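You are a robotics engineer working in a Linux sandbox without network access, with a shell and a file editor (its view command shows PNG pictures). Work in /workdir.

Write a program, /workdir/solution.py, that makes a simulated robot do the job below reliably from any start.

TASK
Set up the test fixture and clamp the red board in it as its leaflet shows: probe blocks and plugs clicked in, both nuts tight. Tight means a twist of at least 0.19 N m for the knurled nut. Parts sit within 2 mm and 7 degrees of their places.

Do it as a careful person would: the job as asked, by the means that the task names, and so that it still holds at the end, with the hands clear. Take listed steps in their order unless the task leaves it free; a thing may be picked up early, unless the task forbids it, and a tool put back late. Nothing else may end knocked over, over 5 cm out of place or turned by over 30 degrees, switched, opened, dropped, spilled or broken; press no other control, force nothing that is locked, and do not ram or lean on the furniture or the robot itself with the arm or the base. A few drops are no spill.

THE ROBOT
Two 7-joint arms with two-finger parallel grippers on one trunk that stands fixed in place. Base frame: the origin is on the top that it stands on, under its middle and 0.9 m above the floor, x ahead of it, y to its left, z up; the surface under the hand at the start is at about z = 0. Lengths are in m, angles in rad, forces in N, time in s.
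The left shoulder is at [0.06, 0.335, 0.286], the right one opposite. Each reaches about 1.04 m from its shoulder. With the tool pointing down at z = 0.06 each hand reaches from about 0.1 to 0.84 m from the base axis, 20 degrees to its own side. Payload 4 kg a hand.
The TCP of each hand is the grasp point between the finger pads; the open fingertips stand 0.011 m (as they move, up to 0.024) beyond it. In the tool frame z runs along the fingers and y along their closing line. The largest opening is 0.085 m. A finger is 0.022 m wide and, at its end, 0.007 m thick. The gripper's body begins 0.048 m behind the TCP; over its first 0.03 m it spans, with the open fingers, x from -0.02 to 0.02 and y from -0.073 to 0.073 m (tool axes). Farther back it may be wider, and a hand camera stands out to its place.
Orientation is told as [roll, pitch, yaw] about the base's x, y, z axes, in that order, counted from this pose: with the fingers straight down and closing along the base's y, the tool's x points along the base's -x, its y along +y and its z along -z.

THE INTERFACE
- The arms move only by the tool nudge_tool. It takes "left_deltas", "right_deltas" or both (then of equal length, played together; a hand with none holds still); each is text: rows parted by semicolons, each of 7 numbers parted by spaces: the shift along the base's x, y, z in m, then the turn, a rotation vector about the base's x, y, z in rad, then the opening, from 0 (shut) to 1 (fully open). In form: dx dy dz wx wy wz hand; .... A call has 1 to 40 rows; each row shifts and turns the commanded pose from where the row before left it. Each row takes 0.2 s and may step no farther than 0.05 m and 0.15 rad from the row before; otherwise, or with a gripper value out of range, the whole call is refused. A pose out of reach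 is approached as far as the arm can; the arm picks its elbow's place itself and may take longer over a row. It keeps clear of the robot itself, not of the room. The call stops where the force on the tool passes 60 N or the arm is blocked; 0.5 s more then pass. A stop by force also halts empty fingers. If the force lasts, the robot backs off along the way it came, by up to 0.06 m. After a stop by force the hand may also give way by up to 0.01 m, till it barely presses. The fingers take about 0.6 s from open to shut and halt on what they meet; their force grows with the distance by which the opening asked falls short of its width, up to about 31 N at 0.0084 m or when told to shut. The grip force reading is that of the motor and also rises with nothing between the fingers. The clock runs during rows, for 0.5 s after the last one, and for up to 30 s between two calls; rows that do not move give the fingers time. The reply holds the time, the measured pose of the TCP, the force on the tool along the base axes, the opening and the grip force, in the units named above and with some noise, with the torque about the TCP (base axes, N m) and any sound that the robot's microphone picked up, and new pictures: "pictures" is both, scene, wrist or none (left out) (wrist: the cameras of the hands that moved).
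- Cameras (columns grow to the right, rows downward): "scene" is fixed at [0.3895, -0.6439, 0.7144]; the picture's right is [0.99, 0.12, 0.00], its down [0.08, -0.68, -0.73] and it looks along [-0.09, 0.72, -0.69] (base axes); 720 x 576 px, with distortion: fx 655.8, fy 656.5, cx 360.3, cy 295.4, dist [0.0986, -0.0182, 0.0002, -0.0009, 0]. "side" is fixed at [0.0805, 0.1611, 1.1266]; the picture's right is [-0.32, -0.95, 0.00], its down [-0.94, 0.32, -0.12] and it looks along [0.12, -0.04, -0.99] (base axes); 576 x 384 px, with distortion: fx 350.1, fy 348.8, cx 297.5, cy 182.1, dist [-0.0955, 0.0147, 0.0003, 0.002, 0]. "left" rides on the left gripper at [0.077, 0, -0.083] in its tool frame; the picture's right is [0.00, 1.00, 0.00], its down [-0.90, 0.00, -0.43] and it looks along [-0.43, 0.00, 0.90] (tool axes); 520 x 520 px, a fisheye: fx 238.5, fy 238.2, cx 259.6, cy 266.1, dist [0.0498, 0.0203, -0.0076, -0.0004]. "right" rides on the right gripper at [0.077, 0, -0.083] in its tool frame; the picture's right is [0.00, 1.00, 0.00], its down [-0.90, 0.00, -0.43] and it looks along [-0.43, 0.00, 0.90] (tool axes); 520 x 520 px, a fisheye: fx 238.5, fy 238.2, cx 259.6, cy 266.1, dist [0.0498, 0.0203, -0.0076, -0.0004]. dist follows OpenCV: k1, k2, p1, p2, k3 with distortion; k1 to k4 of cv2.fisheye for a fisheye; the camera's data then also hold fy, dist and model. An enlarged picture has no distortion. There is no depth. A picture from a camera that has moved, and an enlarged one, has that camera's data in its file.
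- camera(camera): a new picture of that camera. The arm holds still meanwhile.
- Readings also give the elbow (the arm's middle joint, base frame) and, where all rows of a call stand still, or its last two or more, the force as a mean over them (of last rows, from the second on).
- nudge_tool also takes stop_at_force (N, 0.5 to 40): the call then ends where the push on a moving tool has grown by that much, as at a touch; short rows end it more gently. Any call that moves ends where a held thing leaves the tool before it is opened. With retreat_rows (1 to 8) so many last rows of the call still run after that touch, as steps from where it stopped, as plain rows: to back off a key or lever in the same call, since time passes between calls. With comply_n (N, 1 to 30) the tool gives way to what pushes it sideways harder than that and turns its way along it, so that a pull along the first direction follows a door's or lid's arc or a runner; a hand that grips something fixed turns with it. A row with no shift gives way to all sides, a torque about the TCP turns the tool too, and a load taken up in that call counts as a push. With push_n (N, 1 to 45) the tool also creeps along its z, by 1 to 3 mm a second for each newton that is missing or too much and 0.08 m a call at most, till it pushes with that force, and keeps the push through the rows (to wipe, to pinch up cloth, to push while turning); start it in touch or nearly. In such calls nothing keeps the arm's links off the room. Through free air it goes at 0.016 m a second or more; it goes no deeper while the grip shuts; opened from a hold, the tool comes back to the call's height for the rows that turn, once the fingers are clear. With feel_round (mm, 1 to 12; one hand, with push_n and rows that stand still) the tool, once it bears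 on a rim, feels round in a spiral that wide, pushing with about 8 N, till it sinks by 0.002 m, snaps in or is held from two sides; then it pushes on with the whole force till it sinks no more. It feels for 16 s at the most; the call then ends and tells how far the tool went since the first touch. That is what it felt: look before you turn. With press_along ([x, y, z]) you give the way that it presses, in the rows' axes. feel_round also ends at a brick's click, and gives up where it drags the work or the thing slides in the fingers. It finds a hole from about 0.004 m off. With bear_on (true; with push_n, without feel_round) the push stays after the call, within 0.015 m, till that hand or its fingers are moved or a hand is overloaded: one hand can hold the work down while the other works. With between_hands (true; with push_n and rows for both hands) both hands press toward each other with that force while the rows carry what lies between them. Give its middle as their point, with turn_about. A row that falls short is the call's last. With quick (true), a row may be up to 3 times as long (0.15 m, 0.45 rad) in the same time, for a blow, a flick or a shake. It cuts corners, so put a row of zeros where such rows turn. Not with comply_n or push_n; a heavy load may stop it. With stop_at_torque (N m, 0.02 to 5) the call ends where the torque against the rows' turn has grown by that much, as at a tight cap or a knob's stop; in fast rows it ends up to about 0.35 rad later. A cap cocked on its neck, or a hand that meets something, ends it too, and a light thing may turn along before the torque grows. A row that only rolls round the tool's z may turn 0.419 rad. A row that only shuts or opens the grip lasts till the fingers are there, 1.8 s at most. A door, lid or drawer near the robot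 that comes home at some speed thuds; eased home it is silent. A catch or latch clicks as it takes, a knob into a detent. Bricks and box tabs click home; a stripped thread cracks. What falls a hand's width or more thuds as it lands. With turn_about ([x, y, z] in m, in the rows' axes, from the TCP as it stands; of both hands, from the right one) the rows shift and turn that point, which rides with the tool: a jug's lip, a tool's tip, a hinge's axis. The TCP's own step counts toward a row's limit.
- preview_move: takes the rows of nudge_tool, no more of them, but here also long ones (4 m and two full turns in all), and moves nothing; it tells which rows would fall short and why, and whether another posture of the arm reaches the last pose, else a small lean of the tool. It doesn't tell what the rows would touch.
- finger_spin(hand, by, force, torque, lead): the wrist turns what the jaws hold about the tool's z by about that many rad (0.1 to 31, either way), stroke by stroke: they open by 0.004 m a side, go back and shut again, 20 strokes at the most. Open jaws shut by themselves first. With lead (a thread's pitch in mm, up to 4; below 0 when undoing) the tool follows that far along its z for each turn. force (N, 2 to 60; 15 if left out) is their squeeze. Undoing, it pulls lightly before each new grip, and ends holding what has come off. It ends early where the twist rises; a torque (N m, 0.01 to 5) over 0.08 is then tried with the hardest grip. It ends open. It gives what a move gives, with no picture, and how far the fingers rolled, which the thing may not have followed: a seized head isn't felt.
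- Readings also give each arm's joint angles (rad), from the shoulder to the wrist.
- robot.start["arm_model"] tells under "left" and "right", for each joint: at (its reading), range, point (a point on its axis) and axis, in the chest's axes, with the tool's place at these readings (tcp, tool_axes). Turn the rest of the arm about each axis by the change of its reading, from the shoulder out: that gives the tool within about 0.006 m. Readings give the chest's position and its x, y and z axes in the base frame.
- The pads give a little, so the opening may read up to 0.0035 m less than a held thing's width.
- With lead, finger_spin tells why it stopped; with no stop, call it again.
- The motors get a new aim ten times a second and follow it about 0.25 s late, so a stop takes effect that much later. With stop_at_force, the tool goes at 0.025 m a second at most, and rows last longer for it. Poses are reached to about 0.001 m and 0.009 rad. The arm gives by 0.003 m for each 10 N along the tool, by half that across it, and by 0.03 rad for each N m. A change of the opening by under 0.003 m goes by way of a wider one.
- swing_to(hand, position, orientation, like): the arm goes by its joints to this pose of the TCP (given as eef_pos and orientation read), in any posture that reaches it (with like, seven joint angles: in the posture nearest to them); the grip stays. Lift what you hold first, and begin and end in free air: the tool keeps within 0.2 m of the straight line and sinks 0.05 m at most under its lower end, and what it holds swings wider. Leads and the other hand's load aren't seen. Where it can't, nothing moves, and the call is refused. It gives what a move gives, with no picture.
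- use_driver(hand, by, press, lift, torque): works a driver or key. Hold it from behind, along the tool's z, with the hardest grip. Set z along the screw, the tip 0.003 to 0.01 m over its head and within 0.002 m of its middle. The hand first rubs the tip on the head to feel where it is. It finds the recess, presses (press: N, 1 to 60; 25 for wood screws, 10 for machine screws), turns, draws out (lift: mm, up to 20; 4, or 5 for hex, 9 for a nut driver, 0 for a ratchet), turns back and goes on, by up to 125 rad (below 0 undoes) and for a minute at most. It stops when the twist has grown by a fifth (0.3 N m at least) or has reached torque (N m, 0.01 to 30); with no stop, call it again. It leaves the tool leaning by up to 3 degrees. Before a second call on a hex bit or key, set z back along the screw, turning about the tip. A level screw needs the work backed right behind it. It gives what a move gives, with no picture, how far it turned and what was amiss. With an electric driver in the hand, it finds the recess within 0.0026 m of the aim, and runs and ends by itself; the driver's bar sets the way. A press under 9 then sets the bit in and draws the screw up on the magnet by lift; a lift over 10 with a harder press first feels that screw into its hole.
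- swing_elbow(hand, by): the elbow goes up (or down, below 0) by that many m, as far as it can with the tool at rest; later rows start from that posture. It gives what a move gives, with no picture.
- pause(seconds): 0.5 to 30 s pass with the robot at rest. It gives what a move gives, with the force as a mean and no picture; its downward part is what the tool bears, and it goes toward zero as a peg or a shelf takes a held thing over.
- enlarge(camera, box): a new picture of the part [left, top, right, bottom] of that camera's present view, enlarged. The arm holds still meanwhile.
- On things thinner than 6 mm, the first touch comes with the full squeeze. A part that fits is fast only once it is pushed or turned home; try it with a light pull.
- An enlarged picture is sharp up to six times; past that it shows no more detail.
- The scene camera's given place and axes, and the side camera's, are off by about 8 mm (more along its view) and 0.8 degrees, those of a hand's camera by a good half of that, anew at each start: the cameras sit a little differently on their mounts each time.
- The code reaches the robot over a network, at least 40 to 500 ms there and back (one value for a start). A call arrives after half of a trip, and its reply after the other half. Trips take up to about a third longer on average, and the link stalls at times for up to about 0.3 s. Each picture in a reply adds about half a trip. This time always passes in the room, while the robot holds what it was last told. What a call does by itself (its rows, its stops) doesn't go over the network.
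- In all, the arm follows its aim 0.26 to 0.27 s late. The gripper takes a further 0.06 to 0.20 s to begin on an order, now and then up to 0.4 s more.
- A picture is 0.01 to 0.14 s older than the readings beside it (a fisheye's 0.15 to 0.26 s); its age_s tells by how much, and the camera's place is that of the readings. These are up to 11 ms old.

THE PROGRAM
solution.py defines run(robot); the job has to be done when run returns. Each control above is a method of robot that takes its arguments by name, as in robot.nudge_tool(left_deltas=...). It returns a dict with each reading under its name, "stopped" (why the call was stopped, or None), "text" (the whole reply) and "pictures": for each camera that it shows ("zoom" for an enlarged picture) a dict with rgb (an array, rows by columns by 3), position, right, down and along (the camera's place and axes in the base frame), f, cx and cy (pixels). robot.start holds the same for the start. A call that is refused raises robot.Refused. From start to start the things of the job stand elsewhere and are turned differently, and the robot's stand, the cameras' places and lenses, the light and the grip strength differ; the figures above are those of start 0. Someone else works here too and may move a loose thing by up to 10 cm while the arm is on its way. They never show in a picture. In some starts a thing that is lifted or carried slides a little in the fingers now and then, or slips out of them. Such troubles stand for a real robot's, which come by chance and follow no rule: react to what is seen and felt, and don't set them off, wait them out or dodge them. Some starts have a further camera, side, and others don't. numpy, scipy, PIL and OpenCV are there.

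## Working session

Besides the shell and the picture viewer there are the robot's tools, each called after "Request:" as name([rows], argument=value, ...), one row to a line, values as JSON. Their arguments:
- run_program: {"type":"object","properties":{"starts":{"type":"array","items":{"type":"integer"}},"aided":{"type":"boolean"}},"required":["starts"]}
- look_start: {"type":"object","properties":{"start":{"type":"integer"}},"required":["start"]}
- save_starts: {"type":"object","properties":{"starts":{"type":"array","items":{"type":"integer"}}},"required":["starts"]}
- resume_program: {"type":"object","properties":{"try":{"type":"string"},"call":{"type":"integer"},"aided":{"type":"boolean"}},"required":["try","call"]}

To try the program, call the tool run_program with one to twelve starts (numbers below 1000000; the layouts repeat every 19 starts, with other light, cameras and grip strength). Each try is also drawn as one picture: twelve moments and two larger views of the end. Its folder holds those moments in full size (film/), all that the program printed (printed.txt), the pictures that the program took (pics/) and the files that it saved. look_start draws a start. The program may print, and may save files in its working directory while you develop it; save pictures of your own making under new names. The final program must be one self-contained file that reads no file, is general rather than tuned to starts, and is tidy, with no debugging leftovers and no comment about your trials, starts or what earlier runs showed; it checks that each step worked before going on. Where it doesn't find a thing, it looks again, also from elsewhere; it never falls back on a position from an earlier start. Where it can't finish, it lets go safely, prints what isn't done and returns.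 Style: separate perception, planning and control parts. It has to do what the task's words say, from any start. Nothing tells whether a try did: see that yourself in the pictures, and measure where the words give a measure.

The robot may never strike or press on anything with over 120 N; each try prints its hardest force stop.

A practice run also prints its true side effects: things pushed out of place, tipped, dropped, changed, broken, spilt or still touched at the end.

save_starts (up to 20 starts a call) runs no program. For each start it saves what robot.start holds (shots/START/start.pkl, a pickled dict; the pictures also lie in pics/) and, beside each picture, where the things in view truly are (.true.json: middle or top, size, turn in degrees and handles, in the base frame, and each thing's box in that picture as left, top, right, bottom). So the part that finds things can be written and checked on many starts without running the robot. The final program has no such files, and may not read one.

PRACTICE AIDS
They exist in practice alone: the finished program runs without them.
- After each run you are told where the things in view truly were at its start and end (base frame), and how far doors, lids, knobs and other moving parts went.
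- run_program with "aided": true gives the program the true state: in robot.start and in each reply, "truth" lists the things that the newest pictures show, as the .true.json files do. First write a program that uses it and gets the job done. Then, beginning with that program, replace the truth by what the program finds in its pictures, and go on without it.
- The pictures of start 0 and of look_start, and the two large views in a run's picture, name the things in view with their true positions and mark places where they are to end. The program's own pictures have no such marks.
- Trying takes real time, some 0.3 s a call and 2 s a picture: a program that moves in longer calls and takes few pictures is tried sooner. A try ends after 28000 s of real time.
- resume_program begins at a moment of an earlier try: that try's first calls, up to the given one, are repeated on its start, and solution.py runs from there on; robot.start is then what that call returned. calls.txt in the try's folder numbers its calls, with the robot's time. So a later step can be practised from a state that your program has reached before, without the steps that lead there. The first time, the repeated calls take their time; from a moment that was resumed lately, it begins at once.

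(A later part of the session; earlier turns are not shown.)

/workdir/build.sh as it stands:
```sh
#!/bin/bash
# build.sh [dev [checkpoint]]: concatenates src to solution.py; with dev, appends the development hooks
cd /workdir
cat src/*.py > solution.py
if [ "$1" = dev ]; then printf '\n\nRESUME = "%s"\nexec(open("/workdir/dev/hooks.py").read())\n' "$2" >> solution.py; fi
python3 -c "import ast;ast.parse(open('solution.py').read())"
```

```bash
cd /workdir && cp bak/solution_039.py solution.py; head -6 runs/043_start322/out.txt | sed 's/{.*}//' | cut -c1-220; grep -cE "leant|blocked|out of reach|TROUBLE" runs/043_start322/out.txt; grep -E "SEATED|END|TROUBLE" runs/043_start322/out.txt | head
```

```text
[1 2s]     nudge_ l 5  [358.8 410.3 249.6] F [0.3, -0.3, 0.5] w 0.0852 
[2 8s]     swing_ l 1  [359.  411.7 250. ] F [-0.3, 0.6, -1.0] w 0.0852 
[3 12s]     nudge_ r 13  [239.8  40.1 300.8] F [-0.3, 0.0, -0.1] w 0.0852 [1.21, 0.26, 0.12, 1.578, -0.028, 1.309, 0.733] 
[12 15s]     nudge_ l 8  [431.7 495.4 298.7] F [-0.4, 0.1, -0.1] w 0.0852 [-0.382, 0.248, 0.051, 1.599, -0.014, 1.293, -2.182] 
[21 19s]     nudge_ l 9  [460.8 234.7 299.9] F [0.6, 0.1, 0.7] w 0.0852 [0.031, 0.272, -0.257, 1.574, 0.066, 1.299, -2.257] 
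[30 23s]     nudge_ r 11  [ 420.2 -132.8  299.7] F [-0.4, 0.3, -0.1] w 0.0852 [0.913, 0.269, 0.548, 1.6, -0.145, 1.307, 0.154] 
2
[117 156s] TROUBLE its catch does not hold
[131 178s] SEATED red probe block
[147 201s] SEATED yellow probe block
[147 201s] TROUBLE blue probe block: it is not seen in its seat
[150 205s] END real 493
```

```bash
cd /workdir && ./build.sh && cmp solution.py bak/solution_044.py && grep -nE "open\(|exec\(|pickle|RESUME|truth" solution.py; tail -14 solution.py
```

```text
def run(robot):
    job = Job(robot)
    try:
        job.unwind()
        job.survey()
        job.work()
    except Trouble as trouble:
        print(f"Stopped ({trouble}).")
    job.withdraw()
    left = [part.name for part in job.world.parts if not part.seated]
    left += ["a catch that was heard to let go"] * job.world.open_catches
    print(f"Not done: {', '.join(left)}." if left else "Done: the board is clamped in the fixture.")
```

Request:
run_program(starts=[323,324,325])

```text
start 323: the program ran to its end; ended at 1037 s after 371 calls; force stops 0; side effects: none; picture: runs/044_start323/film.png
truly, at the start (base frame, m): test fixture middle [0.362, 0.13, 0.047], turned -90.0 degrees; locating pin middle [0.187, 0.433, 0.016], turned 60.0 degrees; support post middle [0.52, 0.1, 0.012], turned -79.0 degrees; stop sleeve middle [0.211, 0.211, 0.02], turned 11.0 degrees; locating pin middle [0.522, 0.25, 0.016], turned 171.0 degrees; support post middle [0.122, 0.143, 0.012], turned 179.0 degrees; stop sleeve middle [0.577, 0.427, 0.02], turned -85.0 degrees; sensor board middle [0.162, -0.025, 0.013], turned -114.0 degrees; pressure plate middle [0.418, -0.168, 0.026], turned -104.0 degrees; probe block middle [0.499, 0.059, 0.012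], turned -79.0 degrees; probe block middle [0.242, 0.089, 0.012], turned -4.0 degrees; probe block middle [0.213, 0.147, 0.012], turned -152.0 degrees; probe block middle [0.079, 0.244, 0.012], turned 33.0 degrees; knurled nut middle [0.491, 0.311, 0.008], turned 101.0 degrees; knurled nut middle [0.401, 0.398, 0.021], turned -65.0 degrees; coding plug middle [0.093, -0.25, 0.016], turned 29.0 degrees
truly, at the end (base frame, m): test fixture middle [0.362, 0.13, 0.047], turned -90.0 degrees; locating pin middle [0.412, 0.074, 0.043], turned -164.0 degrees; support post middle [0.348, 0.074, 0.039], turned -64.0 degrees; stop sleeve middle [0.38, 0.038, 0.056], turned -20.0 degrees; locating pin middle [0.348, 0.186, 0.043], turned -173.0 degrees; support post middle [0.412, 0.186, 0.039], turned 164.0 degrees; stop sleeve middle [0.38, 0.222, 0.056], turned -117.0 degrees; sensor board middle [0.38, 0.13, 0.059], turned -90.0 degrees; pressure plate middle [0.38, 0.13, 0.08], turned -90.0 degrees; probe block middle [0.399, 0.154, 0.04], turned -90.0 degrees; probe block middle [0.399, 0.106, 0.04], turned -90.0 degrees; probe block middle [0.361, 0.154, 0.04], turned -90.0 degrees; probe block middle [0.361, 0.106, 0.04], turned 90.0 degrees; knurled nut middle [0.38, 0.038, 0.091], turned 30.0 degrees; knurled nut middle [0.38, 0.222, 0.091], turned -113.0 degrees; coding plug middle [0.296, 0.164, 0.044], turned -90.0 degrees
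Done: the board is clamped in the fixture.

start 324: the program ran to its end; ended at 1023 s after 407 calls; force stops 0; side effects: none; picture: runs/044_start324/film.png
truly, at the start (base frame, m): test fixture middle [0.309, 0.199, 0.047], turned -95.0 degrees; locating pin middle [0.144, 0.298, 0.016], turned -96.0 degrees; support post middle [0.136, 0.488, 0.012], turned 79.0 degrees; stop sleeve middle [0.175, 0.254, 0.02], turned -143.0 degrees; locating pin middle [0.442, 0.23, 0.016], turned -118.0 degrees; support post middle [0.194, 0.528, 0.012], turned 176.0 degrees; stop sleeve middle [0.462, 0.19, 0.02], turned 46.0 degrees; sensor board middle [0.265, -0.008, 0.02], turned -90.0 degrees; pressure plate middle [0.511, -0.049, 0.026], turned -179.0 degrees; probe block middle [0.407, 0.554, 0.012], turned 171.0 degrees; probe block middle [0.52, 0.41, 0.012], turned 167.0 degrees; probe block middle [0.13, 0.371, 0.012], turned -148.0 degrees; probe block middle [0.498, 0.48, 0.012], turned 44.0 degrees; knurled nut middle [0.351, 0.354, 0.008], turned 47.0 degrees; knurled nut middle [0.23, 0.347, 0.008], turned 8.0 degrees; coding plug middle [0.125, 0.109, 0.016], turned -148.0 degrees
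truly, at the end (base frame, m): test fixture middle [0.307, 0.198, 0.047], turned -96.0 degrees; locating pin middle [0.35, 0.136, 0.043], turned 17.0 degrees; support post middle [0.362, 0.248, 0.039], turned -46.0 degrees; stop sleeve middle [0.334, 0.287, 0.056], turned -146.0 degrees; locating pin middle [0.299, 0.255, 0.043], turned -139.0 degrees; support post middle [0.287, 0.143, 0.039], turned 111.0 degrees; stop sleeve middle [0.315, 0.104, 0.056], turned 54.0 degrees; sensor board middle [0.325, 0.195, 0.059], turned -96.0 degrees; pressure plate middle [0.325, 0.196, 0.08], turned -96.0 degrees; probe block middle [0.346, 0.218, 0.04], turned 84.0 degrees; probe block middle [0.341, 0.17, 0.04], turned 84.0 degrees; probe block middle [0.308, 0.222, 0.04], turned -96.0 degrees; probe block middle [0.303, 0.174, 0.04], turned -96.0 degrees; knurled nut middle [0.334, 0.287, 0.091], turned -2.0 degrees; knurled nut middle [0.315, 0.104, 0.091], turned -34.0 degrees; coding plug middle [0.245, 0.239, 0.044], turned -96.0 degrees
Done: the board is clamped in the fixture.

start 325: the program ran to its end; ended at 968 s after 371 calls; force stops 0; side effects: none; picture: runs/044_start325/film.png
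truly, at the start (base frame, m): test fixture middle [0.362, 0.13, 0.047], turned -90.0 degrees; locating pin middle [0.504, 0.161, 0.016], turned 56.0 degrees; support post middle [0.118, 0.378, 0.012], turned -153.0 degrees; stop sleeve middle [0.178, 0.349, 0.02], turned -22.0 degrees; locating pin middle [0.379, 0.486, 0.016], turned 55.0 degrees; support post middle [0.118, 0.228, 0.012], turned -49.0 degrees; stop sleeve middle [0.519, 0.355, 0.02], turned 39.0 degrees; sensor board middle [0.148, 0.034, 0.007], turned 173.0 degrees; pressure plate middle [0.587, -0.19, 0.026], turned -177.0 degrees; probe block middle [0.505, 0.245, 0.012], turned 163.0 degrees; probe block middle [0.115, 0.178, 0.012], turned -50.0 degrees; probe block middle [0.515, 0.302, 0.012], turned 127.0 degrees; probe block middle [0.158, 0.262, 0.012], turned 90.0 degrees; knurled nut middle [0.449, 0.462, 0.008], turned -169.0 degrees; knurled nut middle [0.169, 0.167, 0.008], turned -41.0 degrees; coding plug middle [0.159, -0.045, 0.016], turned -163.0 degrees
truly, at the end (base frame, m): test fixture middle [0.362, 0.13, 0.047], turned -90.0 degrees; locating pin middle [0.412, 0.074, 0.043], turned 51.0 degrees; support post middle [0.348, 0.074, 0.039], turned 12.0 degrees; stop sleeve middle [0.379, 0.037, 0.056], turned -68.0 degrees; locating pin middle [0.348, 0.186, 0.043], turned 8.0 degrees; support post middle [0.413, 0.185, 0.039], turned -95.0 degrees; stop sleeve middle [0.38, 0.221, 0.056], turned 12.0 degrees; sensor board middle [0.38, 0.13, 0.059], turned -90.0 degrees; pressure plate middle [0.38, 0.13, 0.08], turned -90.0 degrees; probe block middle [0.399, 0.154, 0.04], turned 90.0 degrees; probe block middle [0.399, 0.106, 0.04], turned -90.0 degrees; probe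 block middle [0.361, 0.154, 0.04], turned 89.0 degrees; probe block middle [0.361, 0.106, 0.04], turned 90.0 degrees; knurled nut middle [0.38, 0.038, 0.091], turned 104.0 degrees; knurled nut middle [0.38, 0.222, 0.091], turned -83.0 degrees; coding plug middle [0.296, 0.164, 0.044], turned -90.0 degrees
Done: the board is clamped in the fixture.
```

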